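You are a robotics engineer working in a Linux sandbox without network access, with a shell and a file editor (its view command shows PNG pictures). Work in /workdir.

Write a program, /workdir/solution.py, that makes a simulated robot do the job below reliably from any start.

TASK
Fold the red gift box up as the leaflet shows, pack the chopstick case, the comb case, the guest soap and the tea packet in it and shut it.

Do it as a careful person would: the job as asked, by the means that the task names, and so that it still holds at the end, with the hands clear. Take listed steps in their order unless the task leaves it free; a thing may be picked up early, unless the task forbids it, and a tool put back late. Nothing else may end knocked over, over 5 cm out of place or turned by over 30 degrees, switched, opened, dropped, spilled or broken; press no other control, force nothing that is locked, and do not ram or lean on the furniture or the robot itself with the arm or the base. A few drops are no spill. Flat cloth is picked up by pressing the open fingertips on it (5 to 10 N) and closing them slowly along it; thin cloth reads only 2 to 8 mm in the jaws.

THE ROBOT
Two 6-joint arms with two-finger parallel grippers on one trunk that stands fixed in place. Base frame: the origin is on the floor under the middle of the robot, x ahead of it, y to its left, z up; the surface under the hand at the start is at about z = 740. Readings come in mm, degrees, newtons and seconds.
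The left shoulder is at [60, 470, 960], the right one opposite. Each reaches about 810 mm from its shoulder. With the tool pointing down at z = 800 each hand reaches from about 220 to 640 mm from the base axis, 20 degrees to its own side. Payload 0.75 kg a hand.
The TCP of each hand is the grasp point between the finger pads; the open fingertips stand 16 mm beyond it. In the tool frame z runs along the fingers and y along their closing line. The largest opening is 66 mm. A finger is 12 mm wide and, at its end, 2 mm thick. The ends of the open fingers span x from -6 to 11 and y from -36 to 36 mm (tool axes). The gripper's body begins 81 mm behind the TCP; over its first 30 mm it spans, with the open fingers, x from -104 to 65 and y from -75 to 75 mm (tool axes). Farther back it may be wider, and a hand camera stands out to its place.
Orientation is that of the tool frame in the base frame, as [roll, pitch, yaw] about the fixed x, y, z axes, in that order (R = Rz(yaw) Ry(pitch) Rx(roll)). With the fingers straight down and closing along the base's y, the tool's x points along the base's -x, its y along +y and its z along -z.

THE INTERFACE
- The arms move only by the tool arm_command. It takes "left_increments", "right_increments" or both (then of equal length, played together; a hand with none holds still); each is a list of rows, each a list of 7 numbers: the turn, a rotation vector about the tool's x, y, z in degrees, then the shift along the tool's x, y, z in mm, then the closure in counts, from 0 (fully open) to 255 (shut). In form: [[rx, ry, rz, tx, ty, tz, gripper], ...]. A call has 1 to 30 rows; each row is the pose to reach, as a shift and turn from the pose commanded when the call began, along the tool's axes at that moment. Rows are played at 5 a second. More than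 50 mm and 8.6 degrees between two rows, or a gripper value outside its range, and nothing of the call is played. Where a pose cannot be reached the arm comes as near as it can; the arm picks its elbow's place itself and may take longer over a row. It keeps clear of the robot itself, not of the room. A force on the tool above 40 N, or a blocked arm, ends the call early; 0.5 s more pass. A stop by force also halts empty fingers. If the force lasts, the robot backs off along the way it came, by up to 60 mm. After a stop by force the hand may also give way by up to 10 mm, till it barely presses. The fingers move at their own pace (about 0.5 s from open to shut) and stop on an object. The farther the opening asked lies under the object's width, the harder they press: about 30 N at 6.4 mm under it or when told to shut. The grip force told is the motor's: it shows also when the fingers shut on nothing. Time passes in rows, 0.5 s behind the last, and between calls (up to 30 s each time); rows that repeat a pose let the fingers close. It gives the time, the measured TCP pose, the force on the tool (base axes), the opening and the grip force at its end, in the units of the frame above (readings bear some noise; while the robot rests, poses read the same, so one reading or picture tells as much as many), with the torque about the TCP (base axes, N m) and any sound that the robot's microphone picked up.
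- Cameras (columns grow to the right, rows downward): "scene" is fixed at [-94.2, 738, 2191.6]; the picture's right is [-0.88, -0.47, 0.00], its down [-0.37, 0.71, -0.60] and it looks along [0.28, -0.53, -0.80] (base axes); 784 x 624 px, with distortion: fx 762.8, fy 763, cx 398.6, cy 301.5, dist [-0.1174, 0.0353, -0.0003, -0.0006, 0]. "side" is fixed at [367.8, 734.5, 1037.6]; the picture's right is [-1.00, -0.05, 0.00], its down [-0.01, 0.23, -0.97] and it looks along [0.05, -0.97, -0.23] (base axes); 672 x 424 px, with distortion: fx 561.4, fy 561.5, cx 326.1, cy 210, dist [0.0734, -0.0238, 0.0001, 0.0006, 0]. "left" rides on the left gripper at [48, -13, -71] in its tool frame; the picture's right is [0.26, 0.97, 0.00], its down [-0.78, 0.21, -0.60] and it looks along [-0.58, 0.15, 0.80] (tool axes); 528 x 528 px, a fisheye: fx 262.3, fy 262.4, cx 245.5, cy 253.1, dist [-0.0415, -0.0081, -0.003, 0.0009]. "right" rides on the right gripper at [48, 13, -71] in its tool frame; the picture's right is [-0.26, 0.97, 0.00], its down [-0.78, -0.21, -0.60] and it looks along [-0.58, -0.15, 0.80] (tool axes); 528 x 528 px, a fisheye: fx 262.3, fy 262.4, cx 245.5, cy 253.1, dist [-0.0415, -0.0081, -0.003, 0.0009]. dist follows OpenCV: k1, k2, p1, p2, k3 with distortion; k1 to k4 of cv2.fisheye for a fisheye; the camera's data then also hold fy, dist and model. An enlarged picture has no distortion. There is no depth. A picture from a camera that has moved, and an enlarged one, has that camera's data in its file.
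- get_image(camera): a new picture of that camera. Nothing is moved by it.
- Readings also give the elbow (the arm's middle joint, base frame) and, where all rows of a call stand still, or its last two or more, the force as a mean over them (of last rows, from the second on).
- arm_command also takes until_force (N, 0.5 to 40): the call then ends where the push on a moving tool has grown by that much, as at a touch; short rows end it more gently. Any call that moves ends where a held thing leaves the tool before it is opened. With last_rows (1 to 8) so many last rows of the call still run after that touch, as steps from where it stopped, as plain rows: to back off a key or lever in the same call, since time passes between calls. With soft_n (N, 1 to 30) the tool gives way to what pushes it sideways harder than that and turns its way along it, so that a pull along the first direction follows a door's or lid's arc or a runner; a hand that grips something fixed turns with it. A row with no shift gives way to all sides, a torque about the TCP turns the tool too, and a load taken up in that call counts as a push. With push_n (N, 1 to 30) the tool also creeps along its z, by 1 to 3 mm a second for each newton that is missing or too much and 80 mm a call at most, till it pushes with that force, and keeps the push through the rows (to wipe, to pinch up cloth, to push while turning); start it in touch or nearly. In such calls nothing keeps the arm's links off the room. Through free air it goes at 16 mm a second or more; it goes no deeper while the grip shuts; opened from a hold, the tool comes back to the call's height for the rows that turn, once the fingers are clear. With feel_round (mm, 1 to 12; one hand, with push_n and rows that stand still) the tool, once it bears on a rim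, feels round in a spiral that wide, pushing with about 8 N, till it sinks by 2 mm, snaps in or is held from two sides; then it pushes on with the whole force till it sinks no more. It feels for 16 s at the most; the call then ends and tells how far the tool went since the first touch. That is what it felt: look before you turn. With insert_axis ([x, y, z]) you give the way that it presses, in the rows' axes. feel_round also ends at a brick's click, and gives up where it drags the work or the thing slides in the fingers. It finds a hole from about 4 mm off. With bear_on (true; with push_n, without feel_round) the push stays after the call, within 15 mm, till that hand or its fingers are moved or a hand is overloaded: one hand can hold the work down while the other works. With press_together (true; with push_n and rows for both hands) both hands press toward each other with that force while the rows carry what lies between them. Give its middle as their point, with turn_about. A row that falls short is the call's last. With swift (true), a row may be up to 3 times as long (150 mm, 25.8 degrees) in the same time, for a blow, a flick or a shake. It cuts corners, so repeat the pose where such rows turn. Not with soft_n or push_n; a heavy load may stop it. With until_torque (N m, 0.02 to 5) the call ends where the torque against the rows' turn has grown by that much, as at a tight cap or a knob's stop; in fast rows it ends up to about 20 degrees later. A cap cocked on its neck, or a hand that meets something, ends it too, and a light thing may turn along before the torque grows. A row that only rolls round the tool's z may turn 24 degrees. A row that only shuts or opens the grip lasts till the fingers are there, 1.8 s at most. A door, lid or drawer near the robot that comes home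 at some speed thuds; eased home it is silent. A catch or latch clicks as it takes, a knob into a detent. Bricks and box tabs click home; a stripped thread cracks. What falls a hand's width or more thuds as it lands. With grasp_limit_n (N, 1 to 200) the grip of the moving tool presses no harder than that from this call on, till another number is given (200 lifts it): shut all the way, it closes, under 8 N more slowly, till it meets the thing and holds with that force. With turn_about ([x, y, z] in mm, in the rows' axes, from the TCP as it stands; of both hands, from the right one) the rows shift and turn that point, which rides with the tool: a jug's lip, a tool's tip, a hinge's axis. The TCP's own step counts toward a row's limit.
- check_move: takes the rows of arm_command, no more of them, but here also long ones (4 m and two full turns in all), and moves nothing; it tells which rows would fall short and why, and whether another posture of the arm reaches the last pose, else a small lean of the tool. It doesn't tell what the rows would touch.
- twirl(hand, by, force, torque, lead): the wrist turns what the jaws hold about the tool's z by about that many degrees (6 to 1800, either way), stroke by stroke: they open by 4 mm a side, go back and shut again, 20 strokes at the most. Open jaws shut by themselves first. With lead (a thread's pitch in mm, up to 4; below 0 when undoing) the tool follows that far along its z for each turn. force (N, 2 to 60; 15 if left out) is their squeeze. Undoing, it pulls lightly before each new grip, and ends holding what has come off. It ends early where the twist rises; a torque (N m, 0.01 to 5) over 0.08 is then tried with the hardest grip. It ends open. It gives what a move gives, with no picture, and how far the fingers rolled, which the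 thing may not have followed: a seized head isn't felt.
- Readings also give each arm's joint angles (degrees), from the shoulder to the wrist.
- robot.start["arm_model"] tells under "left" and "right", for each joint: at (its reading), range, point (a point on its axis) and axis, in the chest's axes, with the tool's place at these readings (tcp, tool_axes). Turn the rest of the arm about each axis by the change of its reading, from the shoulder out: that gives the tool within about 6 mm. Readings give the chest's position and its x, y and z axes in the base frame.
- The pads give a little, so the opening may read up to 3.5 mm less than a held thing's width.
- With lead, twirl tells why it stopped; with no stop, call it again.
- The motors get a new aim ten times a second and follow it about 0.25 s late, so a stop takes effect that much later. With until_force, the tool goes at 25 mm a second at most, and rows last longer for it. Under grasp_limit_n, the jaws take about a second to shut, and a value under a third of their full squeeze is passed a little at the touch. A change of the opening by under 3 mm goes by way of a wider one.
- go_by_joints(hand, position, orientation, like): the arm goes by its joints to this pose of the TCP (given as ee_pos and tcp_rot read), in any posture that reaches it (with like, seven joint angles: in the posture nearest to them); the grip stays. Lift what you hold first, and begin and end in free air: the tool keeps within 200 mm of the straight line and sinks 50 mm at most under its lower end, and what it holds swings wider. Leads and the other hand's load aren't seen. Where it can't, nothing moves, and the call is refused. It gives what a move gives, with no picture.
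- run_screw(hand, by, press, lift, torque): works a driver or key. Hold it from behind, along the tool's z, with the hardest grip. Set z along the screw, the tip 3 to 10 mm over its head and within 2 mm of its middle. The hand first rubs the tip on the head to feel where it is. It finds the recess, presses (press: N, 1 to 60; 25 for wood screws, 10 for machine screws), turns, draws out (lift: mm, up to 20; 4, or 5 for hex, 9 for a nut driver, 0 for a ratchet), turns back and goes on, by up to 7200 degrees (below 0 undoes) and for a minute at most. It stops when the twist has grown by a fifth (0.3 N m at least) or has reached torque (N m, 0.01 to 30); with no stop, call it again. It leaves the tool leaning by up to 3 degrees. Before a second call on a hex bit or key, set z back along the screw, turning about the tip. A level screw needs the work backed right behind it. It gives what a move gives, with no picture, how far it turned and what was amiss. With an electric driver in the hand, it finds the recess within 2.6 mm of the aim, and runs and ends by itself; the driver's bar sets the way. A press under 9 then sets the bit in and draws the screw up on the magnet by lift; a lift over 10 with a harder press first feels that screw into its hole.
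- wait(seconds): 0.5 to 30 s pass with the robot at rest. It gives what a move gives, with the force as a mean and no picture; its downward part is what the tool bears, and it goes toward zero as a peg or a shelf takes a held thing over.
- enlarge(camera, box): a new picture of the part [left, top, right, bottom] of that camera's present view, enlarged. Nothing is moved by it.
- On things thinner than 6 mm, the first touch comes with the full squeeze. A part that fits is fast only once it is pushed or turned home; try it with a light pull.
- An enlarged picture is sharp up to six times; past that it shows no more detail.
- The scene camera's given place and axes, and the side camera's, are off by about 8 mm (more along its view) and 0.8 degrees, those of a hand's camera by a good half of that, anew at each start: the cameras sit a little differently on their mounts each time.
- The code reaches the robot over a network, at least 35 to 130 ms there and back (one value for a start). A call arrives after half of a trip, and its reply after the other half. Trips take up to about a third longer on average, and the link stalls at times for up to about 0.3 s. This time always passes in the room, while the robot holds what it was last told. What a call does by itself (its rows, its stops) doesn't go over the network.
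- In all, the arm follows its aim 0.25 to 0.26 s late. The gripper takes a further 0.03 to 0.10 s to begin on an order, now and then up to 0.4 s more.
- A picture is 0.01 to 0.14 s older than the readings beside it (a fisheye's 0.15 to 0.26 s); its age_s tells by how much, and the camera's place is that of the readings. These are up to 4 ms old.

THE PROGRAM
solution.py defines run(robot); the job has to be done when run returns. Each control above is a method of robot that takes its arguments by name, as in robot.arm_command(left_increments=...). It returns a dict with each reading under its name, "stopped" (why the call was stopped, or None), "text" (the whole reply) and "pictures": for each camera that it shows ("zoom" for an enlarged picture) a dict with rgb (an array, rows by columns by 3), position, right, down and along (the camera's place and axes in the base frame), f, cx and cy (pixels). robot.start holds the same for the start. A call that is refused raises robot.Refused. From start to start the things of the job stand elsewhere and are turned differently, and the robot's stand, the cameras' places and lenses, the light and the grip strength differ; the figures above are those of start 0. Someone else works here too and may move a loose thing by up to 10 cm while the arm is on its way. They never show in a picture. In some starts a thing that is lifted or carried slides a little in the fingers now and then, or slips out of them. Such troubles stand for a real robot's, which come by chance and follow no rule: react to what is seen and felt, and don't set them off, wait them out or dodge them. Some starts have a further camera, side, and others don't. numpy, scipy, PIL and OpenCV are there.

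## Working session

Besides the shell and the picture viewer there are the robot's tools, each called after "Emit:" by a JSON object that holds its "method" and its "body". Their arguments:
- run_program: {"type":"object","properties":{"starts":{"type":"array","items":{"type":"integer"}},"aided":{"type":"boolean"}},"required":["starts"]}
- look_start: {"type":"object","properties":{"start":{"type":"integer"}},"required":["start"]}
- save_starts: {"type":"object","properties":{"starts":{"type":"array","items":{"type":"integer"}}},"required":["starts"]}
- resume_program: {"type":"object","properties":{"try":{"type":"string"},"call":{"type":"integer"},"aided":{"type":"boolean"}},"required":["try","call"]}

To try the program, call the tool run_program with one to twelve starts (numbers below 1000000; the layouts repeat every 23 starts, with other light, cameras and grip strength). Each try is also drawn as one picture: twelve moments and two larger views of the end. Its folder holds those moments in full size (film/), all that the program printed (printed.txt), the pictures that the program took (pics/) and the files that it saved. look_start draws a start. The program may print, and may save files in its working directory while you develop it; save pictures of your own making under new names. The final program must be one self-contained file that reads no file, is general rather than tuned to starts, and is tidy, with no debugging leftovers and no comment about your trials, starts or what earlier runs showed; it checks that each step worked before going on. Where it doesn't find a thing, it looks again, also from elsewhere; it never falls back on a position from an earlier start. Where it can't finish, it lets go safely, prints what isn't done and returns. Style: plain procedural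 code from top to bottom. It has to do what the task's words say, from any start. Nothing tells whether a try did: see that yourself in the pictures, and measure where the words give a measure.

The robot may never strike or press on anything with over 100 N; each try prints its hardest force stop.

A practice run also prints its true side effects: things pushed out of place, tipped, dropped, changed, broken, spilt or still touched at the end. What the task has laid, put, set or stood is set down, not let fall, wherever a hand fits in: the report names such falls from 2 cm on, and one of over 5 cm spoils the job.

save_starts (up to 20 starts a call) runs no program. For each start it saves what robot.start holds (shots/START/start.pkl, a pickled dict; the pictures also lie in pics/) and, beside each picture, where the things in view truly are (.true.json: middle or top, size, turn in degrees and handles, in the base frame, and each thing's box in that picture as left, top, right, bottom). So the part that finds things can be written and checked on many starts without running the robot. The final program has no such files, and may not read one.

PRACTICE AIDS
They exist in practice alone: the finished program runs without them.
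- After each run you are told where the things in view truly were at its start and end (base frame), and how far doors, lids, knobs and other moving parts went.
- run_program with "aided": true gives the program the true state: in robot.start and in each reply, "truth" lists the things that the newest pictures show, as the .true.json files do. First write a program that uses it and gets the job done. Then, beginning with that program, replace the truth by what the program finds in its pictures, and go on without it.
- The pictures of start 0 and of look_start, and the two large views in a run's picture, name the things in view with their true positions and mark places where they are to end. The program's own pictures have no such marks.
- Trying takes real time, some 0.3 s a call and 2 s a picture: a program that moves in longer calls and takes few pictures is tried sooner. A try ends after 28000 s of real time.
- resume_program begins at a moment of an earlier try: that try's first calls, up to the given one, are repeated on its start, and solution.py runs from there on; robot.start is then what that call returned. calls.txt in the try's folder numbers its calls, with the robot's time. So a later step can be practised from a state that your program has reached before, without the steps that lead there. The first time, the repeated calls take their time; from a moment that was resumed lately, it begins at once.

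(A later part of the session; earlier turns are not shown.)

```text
truly, at the start (base frame, mm): red gift box middle [340.0, -68.0, 741.0], turned -114.0 degrees; chopstick case middle [393.0, 214.0, 748.0], turned -62.0 degrees; red gift box inside top [344.0, -70.0, 742.0], turned -114.0 degrees; comb case middle [331.0, -492.0, 748.0], turned -78.0 degrees; guest soap middle [554.0, 142.0, 749.0], turned 100.0 degrees; tea packet middle [572.0, -325.0, 749.0], turned 171.0 degrees; red gift box left outer wall middle [393.0, 50.0, 741.0], turned to 0.0 degrees (shut 90.0, open 0.0); red gift box left front ear middle [314.0, 78.0, 741.0], turned to -0.0 degrees (shut 90.0, open 0.0); red gift box left wall top middle [405.0, 79.0, 741.0], turned to 0.0 degrees (shut 90.0, open 0.0); red gift box left inner wall middle [417.0, 106.0, 741.0], turned to 0.0 degrees (shut 90.0, open 0.0); red gift box front wall middle [263.0, -34.0, 741.0], turned to 0.0 degrees (shut 90.0, open 0.0); red gift box left back ear middle [466.0, 11.0, 741.0], turned to 0.0 degrees (shut 90.0, open 0.0); red gift box right back ear middle [366.0, -214.0, 741.0], turned to 0.0 degrees (shut 90.0, open 0.0); red gift box right lid wing middle [449.0, -241.0, 741.0], turned to 0.0 degrees (shut 90.0, open 0.0); red gift box back wall middle [418.0, -102.0, 741.0], turned to -0.0 degrees (shut 90.0, open 0.0); red gift box right wall top middle [276.0, -215.0, 741.0], turned to 0.0 degrees (shut 90.0, open 0.0)
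truly, at the end (base frame, mm): red gift box middle [358.0, -20.0, 741.0], turned -92.0 degrees; chopstick case middle [344.0, -21.0, 768.0], turned -92.0 degrees; red gift box inside top [362.0, -20.0, 742.0], turned -92.0 degrees; comb case middle [358.0, -21.0, 750.0], turned 0.0 degrees; guest soap middle [356.0, 33.0, 751.0], turned -2.0 degrees; tea packet middle [357.0, -75.0, 751.0], turned -1.0 degrees; red gift box left lid wing middle [407.0, 72.0, 856.0], turned to 87.3 degrees (shut 90.0, open 0.0); red gift box tuck flap middle [411.0, -22.0, 925.0], turned to 51.6 degrees (shut 90.0, open 0.0); red gift box lid middle [424.0, -22.0, 852.0], turned to -1.2 degrees (shut 90.0, open 0.0); red gift box left wall top middle [362.0, 79.0, 798.0], turned to 91.7 degrees (shut 90.0, open 0.0); red gift box left back ear middle [396.0, 77.0, 770.0], turned to 89.5 degrees (shut 90.0, open 0.0); red gift box left outer wall middle [362.0, 81.0, 770.0], turned to 89.5 degrees (shut 90.0, open 0.0); red gift box left inner wall middle [362.0, 77.0, 770.0], turned to 88.7 degrees (shut 90.0, open 0.0); red gift box left front ear middle [329.0, 80.0, 770.0], turned to 89.5 degrees (shut 90.0, open 0.0); red gift box right lid wing middle [399.0, -115.0, 856.0], turned to 87.4 degrees (shut 90.0, open 0.0); red gift box back wall middle [416.0, -22.0, 770.0], turned to 85.4 degrees (shut 90.0, open 0.0)
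truly, parts that move: red gift box left outer wall turns from 90 (shut) to 0 (open) degrees: 0 at the start, -0.1 to 90.9 on the way, 89.5 at the end; red gift box left front ear turns from 90 (shut) to 0 (open) degrees: -0 at the start, -9.9 to 147.2 on the way, 89.5 at the end; red gift box left wall top turns from 90 (shut) to 0 (open) degrees: 0 at the start, -1.3 to 127.7 on the way, 91.7 at the end; red gift box left inner wall turns from 90 (shut) to 0 (open) degrees: 0 at the start, 0 to 107.9 on the way, 88.7 at the end; red gift box front wall turns from 90 (shut) to 0 (open) degrees: 0 at the start, 0 to 145.5 on the way, 85.6 at the end; red gift box left back ear turns from 90 (shut) to 0 (open) degrees: 0 at the start, -11.6 to 148.8 on the way, 89.5 at the end; red gift box right back ear turns from 90 (shut) to 0 (open) degrees: 0 at the start, -1.2 to 152 on the way, 89.5 at the end; red gift box right lid wing turns from 90 (shut) to 0 (open) degrees: 0 at the start, 0 to 146.9 on the way, 87.4 at the end
FAILED in close_box 631 Failed('the left hand cannot reach [426. -17. 917.]')

start 128: the program ran to its end; ended at 1164 s after 656 calls; force stops 0; side effects: none; picture: runs/067_start128/film.png
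truly, at the start (base frame, mm): red gift box middle [344.0, -84.0, 741.0], turned -98.0 degrees; chopstick case middle [555.0, 127.0, 748.0], turned -126.0 degrees; red gift box inside top [348.0, -85.0, 742.0], turned -98.0 degrees; comb case middle [496.0, -406.0, 748.0], turned 89.0 degrees; guest soap middle [390.0, 191.0, 749.0], turned -110.0 degrees; tea packet middle [288.0, -428.0, 749.0], turned 141.0 degrees; red gift box left outer wall middle [362.0, 44.0, 741.0], turned to 0.0 degrees (shut 90.0, open 0.0); red gift box left wall top middle [366.0, 74.0, 741.0], turned to 0.0 degrees (shut 90.0, open 0.0); red gift box left inner wall middle [371.0, 104.0, 741.0], turned to 0.0 degrees (shut 90.0, open 0.0); red gift box left front ear middle [279.0, 49.0, 741.0], turned to -0.0 degrees (shut 90.0, open 0.0); red gift box right inner wall middle [316.0, -273.0, 741.0], turned to 0.0 degrees (shut 90.0, open 0.0); red gift box left back ear middle [443.0, 25.0, 741.0], turned to 0.0 degrees (shut 90.0, open 0.0); red gift box right back ear middle [408.0, -218.0, 741.0], turned to 0.0 degrees (shut 90.0, open 0.0); red gift box right wall top middle [321.0, -243.0, 741.0], turned to 0.0 degrees (shut 90.0, open 0.0); red gift box right outer wall middle [325.0, -213.0, 741.0], turned to 0.0 degrees (shut 90.0, open 0.0); red gift box right lid wing middle [495.0, -221.0, 741.0], turned to 0.0 degrees (shut 90.0, open 0.0)
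truly, at the end (base frame, mm): red gift box middle [344.0, -28.0, 741.0], turned -92.0 degrees; chopstick case middle [332.0, -26.0, 768.0], turned -92.0 degrees; red gift box inside top [348.0, -28.0, 742.0], turned -92.0 degrees; comb case middle [345.0, -27.0, 750.0], turned 178.0 degrees; guest soap middle [343.0, 25.0, 751.0], turned -1.0 degrees; tea packet middle [337.0, -81.0, 751.0], turned -2.0 degrees; knurled post middle [325.0, 345.0, 780.0], turned 90.0 degrees; knurled post middle [415.0, 345.0, 780.0], turned 90.0 degrees; red gift box left wall top middle [347.0, 71.0, 798.0], turned to 92.5 degrees (shut 90.0, open 0.0); red gift box right wall top middle [342.0, -127.0, 798.0], turned to 89.7 degrees (shut 90.0, open 0.0); red gift box left outer wall middle [347.0, 73.0, 770.0], turned to 89.5 degrees (shut 90.0, open 0.0); red gift box left lid wing middle [352.0, 65.0, 774.0], turned to 88.1 degrees (shut 90.0, open 0.0); offer board middle [542.0, 360.0, 815.0], turned -90.0 degrees; red gift box right outer wall middle [342.0, -129.0, 770.0], turned to 89.5 degrees (shut 90.0, open 0.0); red gift box left back ear middle [381.0, 70.0, 770.0], turned to 89.5 degrees (shut 90.0, open 0.0); red gift box left inner wall middle [347.0, 68.0, 770.0], turned to 87.6 degrees (shut 90.0, open 0.0)
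truly, parts that move: red gift box left outer wall turns from 90 (shut) to 0 (open) degrees: 0 at the start, -0.1 to 90.8 on the way, 89.5 at the end; red gift box left wall top turns from 90 (shut) to 0 (open) degrees: 0 at the start, -1.4 to 125.8 on the way, 92.5 at the end; red gift box left inner wall turns from 90 (shut) to 0 (open) degrees: 0 at the start, 0 to 107.4 on the way, 87.6 at the end; red gift box left front ear turns from 90 (shut) to 0 (open) degrees: -0 at the start, -9.6 to 147.1 on the way, 89.5 at the end; red gift box right inner wall turns from 90 (shut) to 0 (open) degrees: 0 at the start, 0 to 105 on the way, 89.9 at the end; red gift box left back ear turns from 90 (shut) to 0 (open) degrees: 0 at the start, -12.1 to 146.4 on the way, 89.5 at the end; red gift box right back ear turns from 90 (shut) to 0 (open) degrees: 0 at the start, -1.2 to 145.2 on the way, 89.5 at the end; red gift box right wall top turns from 90 (shut) to 0 (open) degrees: 0 at the start, 0 to 126.3 on the way, 89.7 at the end
DONE 1164 cpu 34

start 133: the program ran to its end; ended at 1214 s after 659 calls; force stops 0; side effects: none; picture: runs/067_start133/film.png
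truly, at the start (base frame, mm): red gift box middle [355.0, -90.0, 741.0], turned -119.0 degrees; chopstick case middle [388.0, 246.0, 748.0], turned 0.0 degrees; red gift box inside top [359.0, -92.0, 742.0], turned -119.0 degrees; comb case middle [558.0, -391.0, 748.0], turned 171.0 degrees; guest soap middle [577.0, 145.0, 749.0], turned -137.0 degrees; tea packet middle [335.0, -456.0, 749.0], turned -17.0 degrees; red gift box right lid wing middle [448.0, -272.0, 741.0], turned to 0.0 degrees (shut 90.0, open 0.0); red gift box right back ear middle [368.0, -238.0, 741.0], turned to 0.0 degrees (shut 90.0, open 0.0); red gift box lid middle [502.0, -172.0, 741.0], turned to -0.0 degrees (shut 90.0, open 0.0); red gift box right wall top middle [277.0, -230.0, 741.0], turned to 0.0 degrees (shut 90.0, open 0.0); red gift box right outer wall middle [292.0, -203.0, 741.0], turned to 0.0 degrees (shut 90.0, open 0.0); red gift box right inner wall middle [263.0, -257.0, 741.0], turned to 0.0 degrees (shut 90.0, open 0.0); red gift box back wall middle [429.0, -131.0, 741.0], turned to -0.0 degrees (shut 90.0, open 0.0); red gift box tuck flap middle [572.0, -211.0, 741.0], turned to -0.0 degrees (shut 90.0, open 0.0); red gift box left front ear middle [343.0, 58.0, 741.0], turned to -0.0 degrees (shut 90.0, open 0.0); red gift box front wall middle [282.0, -49.0, 741.0], turned to 0.0 degrees (shut 90.0, open 0.0)
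truly, at the end (base frame, mm): red gift box middle [347.0, -31.0, 741.0], turned -91.0 degrees; chopstick case middle [336.0, -31.0, 768.0], turned -91.0 degrees; red gift box inside top [351.0, -31.0, 742.0], turned -91.0 degrees; comb case middle [352.0, -31.0, 750.0], turned -180.0 degrees; guest soap middle [345.0, 28.0, 751.0], turned 179.0 degrees; tea packet middle [347.0, -84.0, 751.0], turned 0.0 degrees; knurled post middle [325.0, 345.0, 780.0], turned 90.0 degrees; knurled post middle [415.0, 345.0, 780.0], turned 90.0 degrees; red gift box right wall top middle [346.0, -130.0, 798.0], turned to 90.1 degrees (shut 90.0, open 0.0); red gift box left wall top middle [348.0, 68.0, 798.0], turned to 91.6 degrees (shut 90.0, open 0.0); red gift box right outer wall middle [346.0, -132.0, 770.0], turned to 89.5 degrees (shut 90.0, open 0.0); red gift box left outer wall middle [348.0, 70.0, 770.0], turned to 89.5 degrees (shut 90.0, open 0.0); offer board middle [542.0, 360.0, 815.0], turned -90.0 degrees; red gift box right lid wing middle [349.0, -124.0, 775.0], turned to 88.7 degrees (shut 90.0, open 0.0); red gift box left lid wing middle [352.0, 62.0, 775.0], turned to 88.1 degrees (shut 90.0, open 0.0); red gift box right back ear middle [379.0, -130.0, 769.0], turned to 89.5 degrees (shut 90.0, open 0.0)
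truly, parts that move: red gift box right lid wing turns from 90 (shut) to 0 (open) degrees: 0 at the start, 0 to 147.4 on the way, 88.7 at the end; red gift box right back ear turns from 90 (shut) to 0 (open) degrees: 0 at the start, -1.2 to 135.8 on the way, 89.5 at the end; red gift box lid turns from 90 (shut) to 0 (open) degrees: -0 at the start, -2 to 95.8 on the way, 95.8 at the end; red gift box right wall top turns from 90 (shut) to 0 (open) degrees: 0 at the start, 0 to 122.9 on the way, 90.1 at the end; red gift box right outer wall turns from 90 (shut) to 0 (open) degrees: 0 at the start, 0 to 90.3 on the way, 89.5 at the end; red gift box right inner wall turns from 90 (shut) to 0 (open) degrees: 0 at the start, 0 to 105.7 on the way, 89.4 at the end; red gift box back wall turns from 90 (shut) to 0 (open) degrees: -0 at the start, -0.8 to 86.4 on the way, 86.4 at the end; red gift box tuck flap turns from 90 (shut) to 0 (open) degrees: -0 at the start, -0.6 to 111.4 on the way, 83.2 at the end
DONE 1214 cpu 34

start 137: the program ran to its end; ended at 1219 s after 684 calls; force stops 0; side effects: none; picture: runs/067_start137/film.png
truly, at the start (base frame, mm): red gift box middle [370.0, -95.0, 741.0], turned -59.0 degrees; chopstick case middle [339.0, 176.0, 748.0], turned 7.0 degrees; red gift box inside top [374.0, -93.0, 742.0], turned -59.0 degrees; comb case middle [590.0, -310.0, 748.0], turned -53.0 degrees; guest soap middle [451.0, 260.0, 749.0], turned -89.0 degrees; tea packet middle [350.0, -512.0, 749.0], turned 3.0 degrees; red gift box right wall top middle [453.0, -233.0, 741.0], turned to 0.0 degrees (shut 90.0, open 0.0); red gift box right outer wall middle [437.0, -206.0, 741.0], turned to 0.0 degrees (shut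 90.0, open 0.0); red gift box right front ear middle [363.0, -243.0, 741.0], turned to -0.0 degrees (shut 90.0, open 0.0); red gift box right inner wall middle [469.0, -258.0, 741.0], turned to 0.0 degrees (shut 90.0, open 0.0); red gift box right back ear middle [505.0, -158.0, 741.0], turned to 0.0 degrees (shut 90.0, open 0.0); red gift box front wall middle [298.0, -139.0, 741.0], turned to 0.0 degrees (shut 90.0, open 0.0); red gift box back wall middle [443.0, -52.0, 741.0], turned to -0.0 degrees (shut 90.0, open 0.0); red gift box right lid wing middle [574.0, -105.0, 741.0], turned to 0.0 degrees (shut 90.0, open 0.0); red gift box left wall top middle [287.0, 42.0, 741.0], turned to 0.0 degrees (shut 90.0, open 0.0); red gift box left outer wall middle [303.0, 16.0, 741.0], turned to 0.0 degrees (shut 90.0, open 0.0)
truly, at the end (base frame, mm): red gift box middle [347.0, -35.0, 741.0], turned -89.0 degrees; chopstick case middle [335.0, -38.0, 768.0], turned 90.0 degrees; red gift box inside top [351.0, -35.0, 742.0], turned -89.0 degrees; comb case middle [347.0, -30.0, 750.0], turned 0.0 degrees; guest soap middle [346.0, 27.0, 751.0], turned 177.0 degrees; tea packet middle [347.0, -87.0, 751.0], turned -179.0 degrees; knurled post middle [325.0, 345.0, 780.0], turned 90.0 degrees; knurled post middle [415.0, 345.0, 780.0], turned 90.0 degrees; red gift box left wall top middle [346.0, 64.0, 798.0], turned to 92.9 degrees (shut 90.0, open 0.0); red gift box right wall top middle [348.0, -134.0, 798.0], turned to 90.4 degrees (shut 90.0, open 0.0); red gift box left outer wall middle [346.0, 66.0, 770.0], turned to 89.5 degrees (shut 90.0, open 0.0); red gift box right outer wall middle [348.0, -136.0, 770.0], turned to 89.5 degrees (shut 90.0, open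 0.0); red gift box left lid wing middle [348.0, 56.0, 775.0], turned to 93.4 degrees (shut 90.0, open 0.0); red gift box left back ear middle [378.0, 64.0, 769.0], turned to 89.5 degrees (shut 90.0, open 0.0); red gift box right lid wing middle [350.0, -128.0, 775.0], turned to 88.6 degrees (shut 90.0, open 0.0); red gift box left inner wall middle [346.0, 61.0, 770.0], turned to 87.1 degrees (shut 90.0, open 0.0)
truly, parts that move: red gift box right wall top turns from 90 (shut) to 0 (open) degrees: 0 at the start, 0 to 124.9 on the way, 90.4 at the end; red gift box right outer wall turns from 90 (shut) to 0 (open) degrees: 0 at the start, -0.1 to 90.3 on the way, 89.5 at the end; red gift box right front ear turns from 90 (shut) to 0 (open) degrees: -0 at the start, -10.8 to 149.3 on the way, 89.5 at the end; red gift box right inner wall turns from 90 (shut) to 0 (open) degrees: 0 at the start, 0 to 106.9 on the way, 89.2 at the end; red gift box right back ear turns from 90 (shut) to 0 (open) degrees: 0 at the start, -1.2 to 148.2 on the way, 89.5 at the end; red gift box front wall turns from 90 (shut) to 0 (open) degrees: 0 at the start, 0 to 146 on the way, 85.7 at the end; red gift box back wall turns from 90 (shut) to 0 (open) degrees: -0 at the start, -0.8 to 87.9 on the way, 87.9 at the end; red gift box right lid wing turns from 90 (shut) to 0 (open) degrees: 0 at the start, 0 to 147.1 on the way, 88.6 at the end
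DONE 1219 cpu 38
```

```bash
cd /workdir; for s in 111 117 122 126 137; do echo == $s; sed -n '/CHECKPOINT fold_left_wing/,$p' runs/067_start$s/dev.txt | grep -E '\] (steer|press|look|out|backed)|NOT DONE|BOXMOVED|TRAVEL|STOPPED' | sed -E 's/F \[[^]]*\] //; s/front=[-0-9.?]* //' | cut -c1-150; done; grep -B3 -A6 STOPPED runs/067_start120/dev.txt | cut -c1-200
```

```text
== 111
  BOXMOVED 597 fold_left_wing [329.0, -35.0, 741.0] 4.0 -> [335.0, -38.0, 741.0] 1.0 0
  BOXMOVED 598 fold_left_wing [335.0, -38.0, 741.0] 1.0 -> [340.0, -41.0, 741.0] -2.0 0
  BOXMOVED 601 fold_left_wing [343.0, -43.0, 741.0] -4.0 -> [333.0, -41.0, 742.0] 2.0 1
  BOXMOVED 602 fold_left_wing [333.0, -41.0, 742.0] 2.0 -> [324.0, -38.0, 742.0] 7.0 1
  BOXMOVED 603 fold_left_wing [324.0, -38.0, 742.0] 7.0 -> [319.0, -37.0, 741.0] 9.0 0
  [604] out [ 14.8 153.6 140.4] Lwing=29.4 lid=11.0? back=88.2 [319.0, -37.0, 741.0] 9.0 0 gap 0.0
[608 1102s] look left n674/797 [329.2 -35.9   9.1] err [ 5.3  1.2 -0.5] back 88/88 Lwing 88/?
[621 1128s] look right n752/863 [330.7 -35.4   8.3] err [ 4.8  0.7 -0.2] back 88/88 Lbackear 82/90 Lwing 88/29
  [637] out [  24.  -163.4  137.3] Rwing=88.7 lid=-1.8? back=88.1 [322.0, -36.0, 741.0] 8.0 0 gap 0.0
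[641 1163s] look right n719/867 [331.  -35.1   8.5] err [ 5.1  1.  -0.1] back 89/88 Lbackear 83/90 Lwing 88/29 Rwing 90/?
[649 1176s] look left n670/760 [330.6 -35.1   8.5] err [ 4.7  1.  -0.1] back 88/? Lbackear 83/90 Lwing 88/29
  [652] steer 91 46 [ 56.2  10.1 168. ] lid=2.0 tuck=42.6 Lwing=29.3 Rwing=88.6 back=88.1 [322.0, -36.0, 741.0] 8.0 0 gap 41.8
  [653] steer 82 58 [ 37.3  11.  160.9] lid=10.8 tuck=60.8 Lwing=29.3 Rwing=88.6 back=88.1 [322.0, -36.0, 741.0] 8.0 0 gap 41.9
  [654] steer 74 74 [ 20.8   9.2 153.3] lid=18.7 tuck=76.5 Lwing=29.3 Rwing=88.6 back=88.2 [322.0, -36.0, 741.0] 8.0 0 gap 41.6
  [655] steer 66 88 [  5.9   8.4 142.6] lid=27.9 tuck=85.6 Lwing=29.3 Rwing=88.6 back=88.2 [322.0, -36.0, 741.0] 8.0 0 gap 42.0
  [656] steer 60 98 [  3.5   8.5 128.5] lid=31.9 tuck=101.8 Lwing=29.3 Rwing=88.6 back=88.2 [322.0, -36.0, 741.0] 8.0 0 gap 46.7
  [659] backed [64.7 -6.6 33.6]  [322.0, -36.0, 741.0] 8.0 0 gap 40.6
  [660] steer 50 105 [ -6.    7.3 116.8] lid=39.4 tuck=107.4 Lwing=20.7 Rwing=88.6 back=88.7 [322.0, -36.0, 741.0] 8.0 0 gap 46.7
  [661] steer 40 107 [-13.8   7.6 100.2] lid=49.5 tuck=109.4 Lwing=9.3 Rwing=88.6 back=89.3 [322.0, -36.0, 741.0] 8.0 0 gap 50.5
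  [662] steer 30 107 [-21.4   7.1  83.7] lid=62.1 tuck=109.1 Lwing=9.3? Rwing=88.6 back=89.4 [322.0, -36.0, 741.0] 8.0 0 gap 50.1
  [663] steer 18 105 [-27.5   8.5  68.2] lid=73.5 tuck=106.1 Lwing=9.3? Rwing=88.6 back=89.4 [322.0, -35.0, 741.0] 8.0 0 gap 50.8
  [668] press 13 [-33.8   8.8  65.5] lid=79.1 tuck=95.6 Lwing=9.3? Rwing=88.6 back=89.5 [321.0, -35.0, 741.0] 8.0 0 gap 58.2
  [669] press 7 [-38.1   8.7  62.9] lid=86.8 tuck=91.4 Lwing=9.3? Rwing=88.6 back=89.5 [321.0, -35.0, 741.0] 8.0 0 gap 66.0
  [670] press -1 [-39.9   7.9  63.2] lid=90.5 tuck=88.5 Lwing=9.3? Rwing=88.6 back=89.5 [321.0, -35.0, 741.0] 8.0 0 gap 65.4
[675 1227s] pressed | ([321.0, -37.0, 741.0], 8.0, 0) back=90 Lbackear=90? Lfrontear=89 Linner=86 Louter=90? Ltop=94 Lwing=9? lid=90 Rbackear=90 Rfron
[682 1238s] look right n735/916 [328.9 -36.2   8.3] err [ 5.   0.9 -0.3] back 90/? lid 92/90 Lwing 88/-22
[687 1264s] look left n576/714 [328.7 -36.1   8.3] err [ 4.8  1.  -0.3] back 93/? lid 86/? Lwing 88/-22 Router 97/90
== 117
  BOXMOVED 578 fold_left_wing [339.0, -30.0, 741.0] 1.0 -> [344.0, -33.0, 741.0] -2.0 0
  BOXMOVED 579 fold_left_wing [344.0, -33.0, 741.0] -2.0 -> [349.0, -35.0, 741.0] -5.0 0
  BOXMOVED 582 fold_left_wing [352.0, -38.0, 741.0] -6.0 -> [343.0, -35.0, 742.0] -1.0 1
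  BOXMOVED 583 fold_left_wing [343.0, -35.0, 742.0] -1.0 -> [334.0, -32.0, 741.0] 4.0 0
  [585] out [ 23.3 154.1 143.2] Lwing=29.5 lid=10.5? back=89.3 [330.0, -31.0, 741.0] 6.0 0 gap 0.2
[589 1029s] look left n841/969 [335.9 -22.2   5.9] err [ 2.  -1.4  0.2] back 88/89 Lwing 88/?
[602 1056s] look right n754/909 [338.8 -22.3   4.6] err [ 2.9 -1.5 -0. ] back 89/89 Lwing 88/29
  [618] out [  22.7 -164.4  141.1] Rwing=87.9 lid=-2.5? back=89.2 [334.0, -31.0, 741.0] 4.0 0 gap 0.0
[622 1090s] look right n748/876 [338.7 -22.4   4.4] err [ 2.8 -1.5 -0.3] back 89/89 Lwing 88/29 Rwing 89/?
[630 1103s] look left n834/937 [338.1 -22.5   4.4] err [ 2.2 -1.7 -0.3] back 89/? Lwing 88/29
  [633] steer 91 46 [ 54.8   8.7 167. ] lid=0.7 tuck=45.9 Lwing=29.3 Rwing=87.9 back=89.2 [334.0, -31.0, 741.0] 4.0 0 gap 41.6
  [634] steer 82 58 [ 36.1   9.9 159.8] lid=10.6 tuck=62.7 Lwing=29.3 Rwing=87.9 back=89.3 [334.0, -31.0, 741.0] 4.0 0 gap 41.7
  [635] steer 74 74 [ 20.2   9.6 152.9] lid=17.3 tuck=79.2 Lwing=29.3 Rwing=87.9 back=89.3 [334.0, -31.0, 741.0] 4.0 0 gap 41.8
  [636] steer 66 88 [  6.9   8.2 141.6] lid=25.7 tuck=91.6 Lwing=29.3 Rwing=87.9 back=89.3 [334.0, -31.0, 741.0] 4.0 0 gap 41.8
  [637] steer 60 98 [  2.4   8.7 129.3] lid=30.4 tuck=102.2 Lwing=29.3 Rwing=87.9 back=89.3 [334.0, -31.0, 741.0] 4.0 0 gap 46.5
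  [640] backed [63.9 -5.6 34.1]  [334.0, -31.0, 741.0] 4.0 0 gap 39.7
  [641] steer 50 105 [ -6.1   8.  118.1] lid=37.4 tuck=108.3 Lwing=22.1 Rwing=87.9 back=89.8 [334.0, -31.0, 741.0] 4.0 0 gap 46.4
  [642] steer 40 107 [-12.3   7.9 100.9] lid=46.3 tuck=113.9 Lwing=10.7 Rwing=87.9 back=90.3 [334.0, -31.0, 741.0] 4.0 0 gap 50.1
  [643] steer 30 107 [-20.3   7.9  87.3] lid=57.3 tuck=112.6 Lwing=3.0 Rwing=87.9 back=90.5 [334.0, -31.0, 741.0] 4.0 0 gap 49.7
  [644] steer 18 105 [-25.6   8.5  69.9] lid=70.4 tuck=111.4 Lwing=-7.0 Rwing=88.1 back=90.5 [334.0, -30.0, 741.0] 4.0 0 gap 50.1
  [649] press 13 [-32.9   9.5  67.3] lid=76.0 tuck=97.6 Lwing=-11.8 Rwing=88.2 back=90.6 [332.0, -30.0, 741.0] 4.0 0 gap 57.9
  [650] press 7 [-39.4   9.8  64.5] lid=84.0 tuck=93.7 Lwing=-18.0 Rwing=88.2? back=90.6 [330.0, -30.0, 741.0] 4.0 0 gap 65.9
  [651] press -1 [-39.8   9.2  63.6] lid=89.4 tuck=89.7 Lwing=-21.6 Rwing=88.2? back=90.6 [330.0, -30.0, 741.0] 4.0 0 gap 65.4
[656 1153s] pressed | ([330.0, -31.0, 741.0], 4.0, 0) back=90 Lbackear=90? Lfrontear=89 Linner=86 Louter=90 Ltop=94 Lwing=-22 lid=90 Rbackear=90 Rfron
[663 1162s] look right n722/921 [335.3 -22.2   5. ] err [ 3.4 -1.4  0.3] back 91/? lid 87/90 Lwing 88/-22
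[668 1188s] look left n734/979 [336. -22.   5.] err [ 4.1 -1.2  0.3] back 92/? lid 87/? Lwing 88/-22
== 122
  [606] out [ 30.4 165.8 142.7] Lwing=88.6 lid=-2.6? back=85.6 [356.0, -24.0, 741.0] -2.0 0 gap 0.0
[610 1094s] look left n694/826 [354.5 -22.4  -1.9] err [ 1.8 -2.5  1. ] back 85/86 Lwing 88/?
[623 1121s] look right n806/964 [354.6 -22.1  -2. ] err [ 1.9 -3.3  0.8] back 86/86
  [639] out [  27.6 -163.8  142.9] Rwing=88.4 lid=-2.4? back=85.6 [354.0, -23.0, 741.0] -3.0 0 gap 0.2
[643 1156s] look right n828/963 [353.1 -22.3  -3. ] err [ 2.3 -3.4  0.9] back 86/86 Rwing 89/?
[651 1170s] look left n699/819 [352.8 -22.3  -3. ] err [ 2.1 -3.4  0.9] back 85/?
== 126
  [585] out [ 30.1 163.7 142.7] Lwing=87.3 lid=-2.3? back=85.4 [359.0, -19.0, 741.0] -2.0 0 gap 0.0
[589 1044s] look left n794/958 [354.8 -21.4  -2. ] err [ 1.5 -1.3  0. ] back 86/85 Lwing 88/?
[602 1070s] look right n746/858 [355.  -21.5  -2.2] err [ 1.6 -1.4 -0.2] back 86/85
  [618] out [  28.7 -164.1  142.9] Rwing=87.4 lid=-2.4? back=85.4 [358.0, -20.0, 741.0] -2.0 0 gap 0.1
[622 1106s] look right n783/892 [354.5 -22.   -2.6] err [ 2.1 -0.9 -0.6] back 86/85 Rwing 97/?
[630 1120s] look left n871/1043 [354.3 -22.1  -2.5] err [ 2.  -1.  -0.5] back 86/? Rwing 94/87
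== 137
  [601] out [ 28.6 165.7 143.3] Lwing=93.5 lid=-3.0? back=87.1 [349.0, -36.0, 741.0] 1.0 0 gap 0.2
[605 1057s] look left n709/821 [347.5 -33.4   1.4] err [ 3.1 -0.6  0.2] back 87/87 Lwing 88/?
[618 1083s] look right n758/945 [348.5 -34.    1.2] err [ 3.  -0.2  0. ] back 87/87 Lfrontear 83/90
  [634] out [  24.7 -163.4  142. ] Rwing=87.5 lid=-2.6? back=87.0 [350.0, -38.0, 741.0] 1.0 0 gap 0.0
[638 1117s] look right n800/952 [348.4 -34.7   1. ] err [ 2.9  0.1 -0.2] back 87/87 Lfrontear 83/90 Rwing 88/?
[646 1132s] look left n733/827 [348.3 -35.2   1. ] err [ 2.8 -0.4 -0.2] back 87/?
  [649] steer 92 46 [ 59.9   7.4 166.1] lid=1.3 tuck=52.1 Lwing=93.4 Rwing=87.5 back=87.0 [350.0, -38.0, 741.0] 1.0 0 gap 41.8
  [650] steer 82 58 [ 37.4   9.9 159.9] lid=12.2 tuck=63.7 Lwing=93.4 Rwing=87.5 back=87.0 [350.0, -38.0, 741.0] 1.0 0 gap 41.8
  [651] steer 74 74 [ 21.4   9.8 152.5] lid=19.9 tuck=77.5 Lwing=93.4 Rwing=87.5 back=87.0 [350.0, -38.0, 741.0] 1.0 0 gap 42.3
  [652] steer 66 88 [  7.1   8.7 141.6] lid=28.6 tuck=87.3 Lwing=93.4 Rwing=87.5 back=87.1 [350.0, -38.0, 741.0] 1.0 0 gap 42.3
  [653] steer 60 98 [  4.1   8.2 128.8] lid=31.3 tuck=103.5 Lwing=93.4 Rwing=87.5 back=87.8 [349.0, -38.0, 741.0] 1.0 0 gap 46.6
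  [656] backed [63.7 -4.1 33.7]  [349.0, -38.0, 741.0] 1.0 0 gap 40.4
  [657] steer 50 105 [ -7.9   7.4 115.2] lid=42.0 tuck=104.2 Lwing=93.4 Rwing=87.5 back=87.8 [349.0, -38.0, 741.0] 1.0 0 gap 49.3
  [658] steer 40 107 [-14.6   7.7 101.6] lid=51.0 tuck=106.6 Lwing=93.4 Rwing=87.7 back=87.9 [349.0, -38.0, 741.0] 1.0 0 gap 49.6
  [659] steer 30 107 [-20.9   6.7  85.8] lid=62.7 tuck=107.1 Lwing=93.4 Rwing=87.9 back=87.9 [350.0, -38.0, 741.0] 1.0 0 gap 49.7
  [660] steer 18 105 [-27.    8.7  67.8] lid=75.5 tuck=104.8 Lwing=93.4 Rwing=88.2 back=87.9 [349.0, -37.0, 741.0] 1.0 0 gap 49.8
  [665] press 13 [-31.9   9.6  67.1] lid=79.0 tuck=94.6 Lwing=93.4 Rwing=88.2 back=87.9 [350.0, -36.0, 741.0] 1.0 0 gap 57.7
  [666] press 7 [-38.6  10.   65.8] lid=85.3 tuck=91.7 Lwing=93.4 Rwing=88.3 back=87.9 [347.0, -35.0, 741.0] 1.0 0 gap 65.8
  [667] press -1 [-39.7  10.6  61. ] lid=94.2 tuck=84.9 Lwing=93.4 Rwing=88.5 back=87.9 [347.0, -35.0, 741.0] 1.0 0 gap 65.8
[672 1183s] pressed | ([347.0, -35.0, 741.0], 1.0, 0) back=88 Lbackear=90? Lfrontear=90 Linner=87 Louter=90? Ltop=93 Lwing=93 lid=94 Rbackear=90 Rfron
[679 1192s] look right n869/1050 [345.4 -31.8   0.7] err [ 2.9 -0.  -0.5] front 94/86 back 88/? lid 93/94 Lbackear 83/90 Louter 98/90
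[684 1219s] look left n739/900 [345.6 -40.2   0.7] err [ 3.1 -8.4 -0.5] back 88/? lid 92/? Router 97/90
  [444] -1 38 [ -0.8 -73.5  70.1] F [-10.5 -12.8  20.4] Router=90.7 Rtop=96.6 Rinner=8.0 [419.0, 51.0, 742.0] 1.0 0 gap 49.8
  [445] -1 27 [  1.9 -73.6  65.4] F [-11.8 -15.4  27.3] Router=90.8 Rtop=96.6 Rinner=8.0 [421.0, 53.0, 742.0] 1.0 0 gap 42.1
  [446] -1 17 [  4.7 -76.   60.8] F [-13.1 -17.2  32.5] Router=90.8 Rtop=96.7 Rinner=8.0 [423.0, 56.0, 742.0] 2.0 0 gap 31.1
STOPPED 447 stopped in row 2 (right hand): the force on the tool passed its limit at 40 N (the readings are from after the stop); the commanded pose is now the measured one
stopped while trying to lock the right side: stopped in row 2 (right hand): the force on the tool passed its limit at 40 N (the readings are from after the stop); the commanded pose is now the measure
  BOXMOVED 450 roll [425.0, 55.0, 741.0] 3.0 -> [416.0, 47.0, 741.0] 1.0 0
NOT DONE lock right
[458 822s] look right n555/698 [419.9  43.2   0.5] err [ 3.9 -1.2 -0.4] Router 51/? Rtop 65/? Rinner 14/?
  [462] -21 44 [ -8.2 -93.5  56. ] F [ 9.4  7.4 -4.5] Router=65.9 Rtop=70.0 Rinner=8.1 [415.0, 45.0, 741.0] 1.0 0 gap 65.7
  [463] -11 50 [ -8.  -85.1  61.6] F [-0.7 -0.1 -6. ] Router=78.7 Rtop=70.0 Rinner=8.1 [415.0, 45.0, 742.0] 1.0 0 gap 65.8
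```

```bash
cd /workdir; ls; wc -l src/*.py; cat build.py; cat src/j_lid.py
```

```text
build.py
dev
dry.py
lg.sh
pics
runs
sheet.py
shots
solution.py
src
start0
  111 src/a_kin.py
  250 src/b_arm.py
  114 src/c_model.py
  268 src/d_cam.py
  146 src/e_calib.py
  104 src/f_things.py
   99 src/g_air.py
   60 src/g_hold.py
  275 src/h_fold.py
  199 src/i_pack.py
  160 src/j_lid.py
  233 src/m_main.py
 2019 total
import sys,glob
parts=[open(f).read() for f in sorted(glob.glob('/workdir/src/*.py'))]
if len(sys.argv)>1:
    parts.append(open('/workdir/dev/devtools.py').read())
    parts.append('RESUME=%r\n'%(sys.argv[2] if len(sys.argv)>2 else None))
    parts.append('SKIP=%r\n'%(sys.argv[2].split('cp_')[1][:-4] if len(sys.argv)>2 else None))
    parts.append(open(sys.argv[1]).read())
open('/workdir/solution.py','w').write(''.join(parts))
open('/workdir/dev/lib.py','w').write(''.join(l for f in sorted(glob.glob('/workdir/src/*.py')) for l in open(f) if not l.rstrip().endswith('#dev')))
compile(''.join(parts),'solution.py','exec')


# ---------------------------------------------------------------- the lid

def lid_slope():
    return 180 - BOX['back'] - BOX['lid']


def on_lid(slope, r, v, off):
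    """The point r along the lid, which rises at that slope from its hinge, off its outer face."""
    hinge = on_wall(1, BOX['back'], 57, v, 0)
    return hinge + way(-r * cosd(slope) + off * sind(slope), 0, r * sind(slope) + off * cosd(slope))


def on_tuck(slope, bend, d, v, off):
    """The point d along the tuck flap, which is bent by that much, off its outer face."""
    a = slope - bend
    return on_lid(slope, 109, v, 0) + way(-d * cosd(a) + off * sind(a), 0, d * sind(a) + off * cosd(a))


def hold_wall(hand):
    """Pinch a finished side wall and keep it down on the table."""
    R = lean(0, 0, 180)
    travel(hand, at(-28, 98 * SIDE[hand], 90), R, counts(30))
    move(hand, [(at(-28, 98 * SIDE[hand], 30), R)], 80)
    set_grip(hand, SHUT)
    push(hand, -14 * Z)


def leave_wall(hand):
    ARM[hand]['aim'] = read_joints(hand)
    play({hand: [ARM[hand]['aim']] * 3}, {hand: counts(24)}, {hand: np.zeros(3)})
    move(hand, [(aim(hand)[0] * vec(1, 1, 0) + (TABLE + 110) * Z, None)], 80)
    move(hand, [(at(-40, 170 * SIDE[hand], 140), None)])


def bend_tuck(hand):
    """Pinch the tuck flap from the side and roll the wrist to crease it."""
    s, slope = SIDE[hand], lid_slope()

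    def pinch(bend, v=72):
        return on_tuck(slope, bend, 30, s * v, 0), rot(way(0, -1), bend + 90 - slope) @ lean(90 * s, 90, 90 * s)

    p, R = pinch(BOX['tuck'], 150)
    travel(hand, p + 40 * Z, R, counts(50))
    move(hand, [pinch(BOX['tuck'], 110), pinch(BOX['tuck'])], 80)
    set_grip(hand, SHUT)
    path = [pinch(bend) for bend in (25, 50, 75, 100, 112) if bend > BOX['tuck']]
    blend('tuck', 112)  #dev
    move(hand, path, 60)
    rep('tuck over', hand, 'tuck', 'lid', 'back')  #dev
    blend('tuck', 52)  #dev
    move(hand, [pinch(80), pinch(52)], 60)
    blend()  #dev
    BOX['tuck'] = 52
    set_grip(hand, counts(24))
    move(hand, [pinch(52, 115), (pinch(52, 170)[0] + 40 * Z, None)])


def fold_wing(hand):
    """Push the wing far round with the shut fingertips, so that it keeps a right angle."""
    s, name = SIDE[hand], hand + ' wing'

    def pose(angle, off):
        azimuth = np.interp(angle, (0, 40, 80, 155), (74, 80, 90, 104))
        return on_panel(name, 113 + 54, s * (92.7 + 39), -off, angle), lean(s * azimuth, 62, -90 * s)

    p, R = pose(BOX[name], 16)
    travel(hand, p + way(0, 35 * s, 50), R, SHUT)
    move(hand, [(p, R)], 80)
    path = [pose(angle, 4) for angle in (10, 25, 45, 65, 85, 105, 125, 140, 150) if angle > BOX[name]]
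    STATE['watch'] = name, 'lid', 'back'  #dev
    BOX[name] = 88
    follow(hand, path, 50)
    rest(10)
    follow(hand, [pose(135, 10), pose(110, 10), pose(80, 12)], 80)
    withdraw(hand, 60)
    rep('out', hand, name, 'lid', 'back')  #dev


def steer(slope, bend, d, gap):
    """The left hand astride the lid's corner: one fingertip d along the tuck flap, the other just over the lid."""
    forward = np.degrees(np.arcsin((d * sind(bend) - 4 * cosd(bend) + 2.5) / gap)) - slope
    R = rot(way(0, -1), forward) @ lean(90, np.interp(slope, (35, 85), (12, 52)), -90)
    corner = 5 * abs(R[:, 0] @ way(sind(slope - bend), 0, cosd(slope - bend)))
    return on_tuck(slope, bend, d, 8, 1.5 + corner) + gap / 2 * way(cosd(forward), 0, sind(forward)), R


def back_the_box():
    """Set the right fingertips behind the back wall, so that the box cannot slide away."""
    wrist = unit(way(0.47, -0.6, 0.66))
    across = unit(np.cross(way(1, 0), wrist))
    R = np.stack([np.cross(across, -wrist), across, -wrist], 1)
    if R[:, 0] @ way(1, 0) > 0:
        R = R @ rot(Z, 180)
    p = on_wall(1, BOX['back'], 32, -5, 6)
    travel('right', p + way(40, -130, 50), R, counts(40))
    move('right', [(p + way(18, -30, 15), R)])
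    move('right', [(p, R)], 25)


def fetch_back():
    """Take the box back to its place if a failed try at the lid has dragged it along."""
    if BOX['x'] < LAST_PLACE[0] - 25 and lid_slope() > 70:
        hold_wall('right')
        carry_box('right', LAST_PLACE)
        leave_wall('right')
        look('right', 'back', 'lid')


def lead_lid_in():
    """Bring the lid down with the tuck flap bent under it, till that is behind the front wall."""
    start = lid_slope()

    def go(slope, bend, d, gap):
        slope = min(slope, start)
        BOX.update(lid=180 - BOX['back'] - slope, tuck=bend)
        mark('steer %d' % slope)  #dev
        force = (bend > 50) * way(1.2 * cosd(slope), 0, -3.5)
        move('left', [steer(slope, bend, d, gap)], 30, counts(gap), force, True)
        rep('steer %d %d' % (slope, bend), 'left', 'lid', 'tuck', 'left wing', 'right wing', 'back', 'front')  #dev

    p, R = steer(start, 46, 25, 42)
    travel('left', p + way(10, 130, 30), R, counts(42))
    move('left', [(p + way(12, 30, 14), R), (p + way(8, 0, 8), R)])
    for step in ((start, 46, 25, 42), (82, 58, 25, 42), (74, 74, 26, 42), (66, 88, 27, 42), (60, 98, 28, 46)):
        go(*step)
    back_the_box()
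    rep('backed','right')  #dev
    for step in ((50, 105, 29, 46), (40, 107, 30, 50), (30, 107, 31, 50), (18, 105, 31, 50)):
        go(*step)
        sabotage('lid %d' % step[0])  #dev
    dump('entered')  #dev


def shut_lid():
    """Lead the lid in, unless it is in already, and press it home with one fingertip."""
    def on_top(slope, forward, gap):
        p = on_lid(slope, 68, 8, 2) - gap / 2 * way(cosd(forward), 0, sind(forward))
        return p, rot(way(0, -1), forward) @ lean(90, 12, -90)

    if lid_slope() > 22:
        fetch_back()
        lead_lid_in()
    else:
        back_the_box()
        p, R = on_top(20, 13, 58)
        travel('left', p + 40 * Z, R, counts(58))
    for slope, forward, gap in ((13, 13, 58), (7, 2, 66), (-1, -6, 66)):
        BOX.update(lid=180 - BOX['back'] - slope, tuck=85)
        mark('press')  #dev
        move('left', [on_top(slope, forward, gap)], 20, counts(gap), -5 * Z, True)
        rep('press %d' % slope, 'left', 'lid', 'tuck', 'left wing', 'right wing', 'back', 'front')  #dev
    rest(20)
    dump('pressed')  #dev
    move('left', [(aim('left')[0] + 60 * Z, None)], 30, push=0 * Z)
    move('left', [(aim('left')[0] + way(0, 30, 80), None)])
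    withdraw('right', 60)
    look('right', 'back', 'lid')
    rest(20)
```

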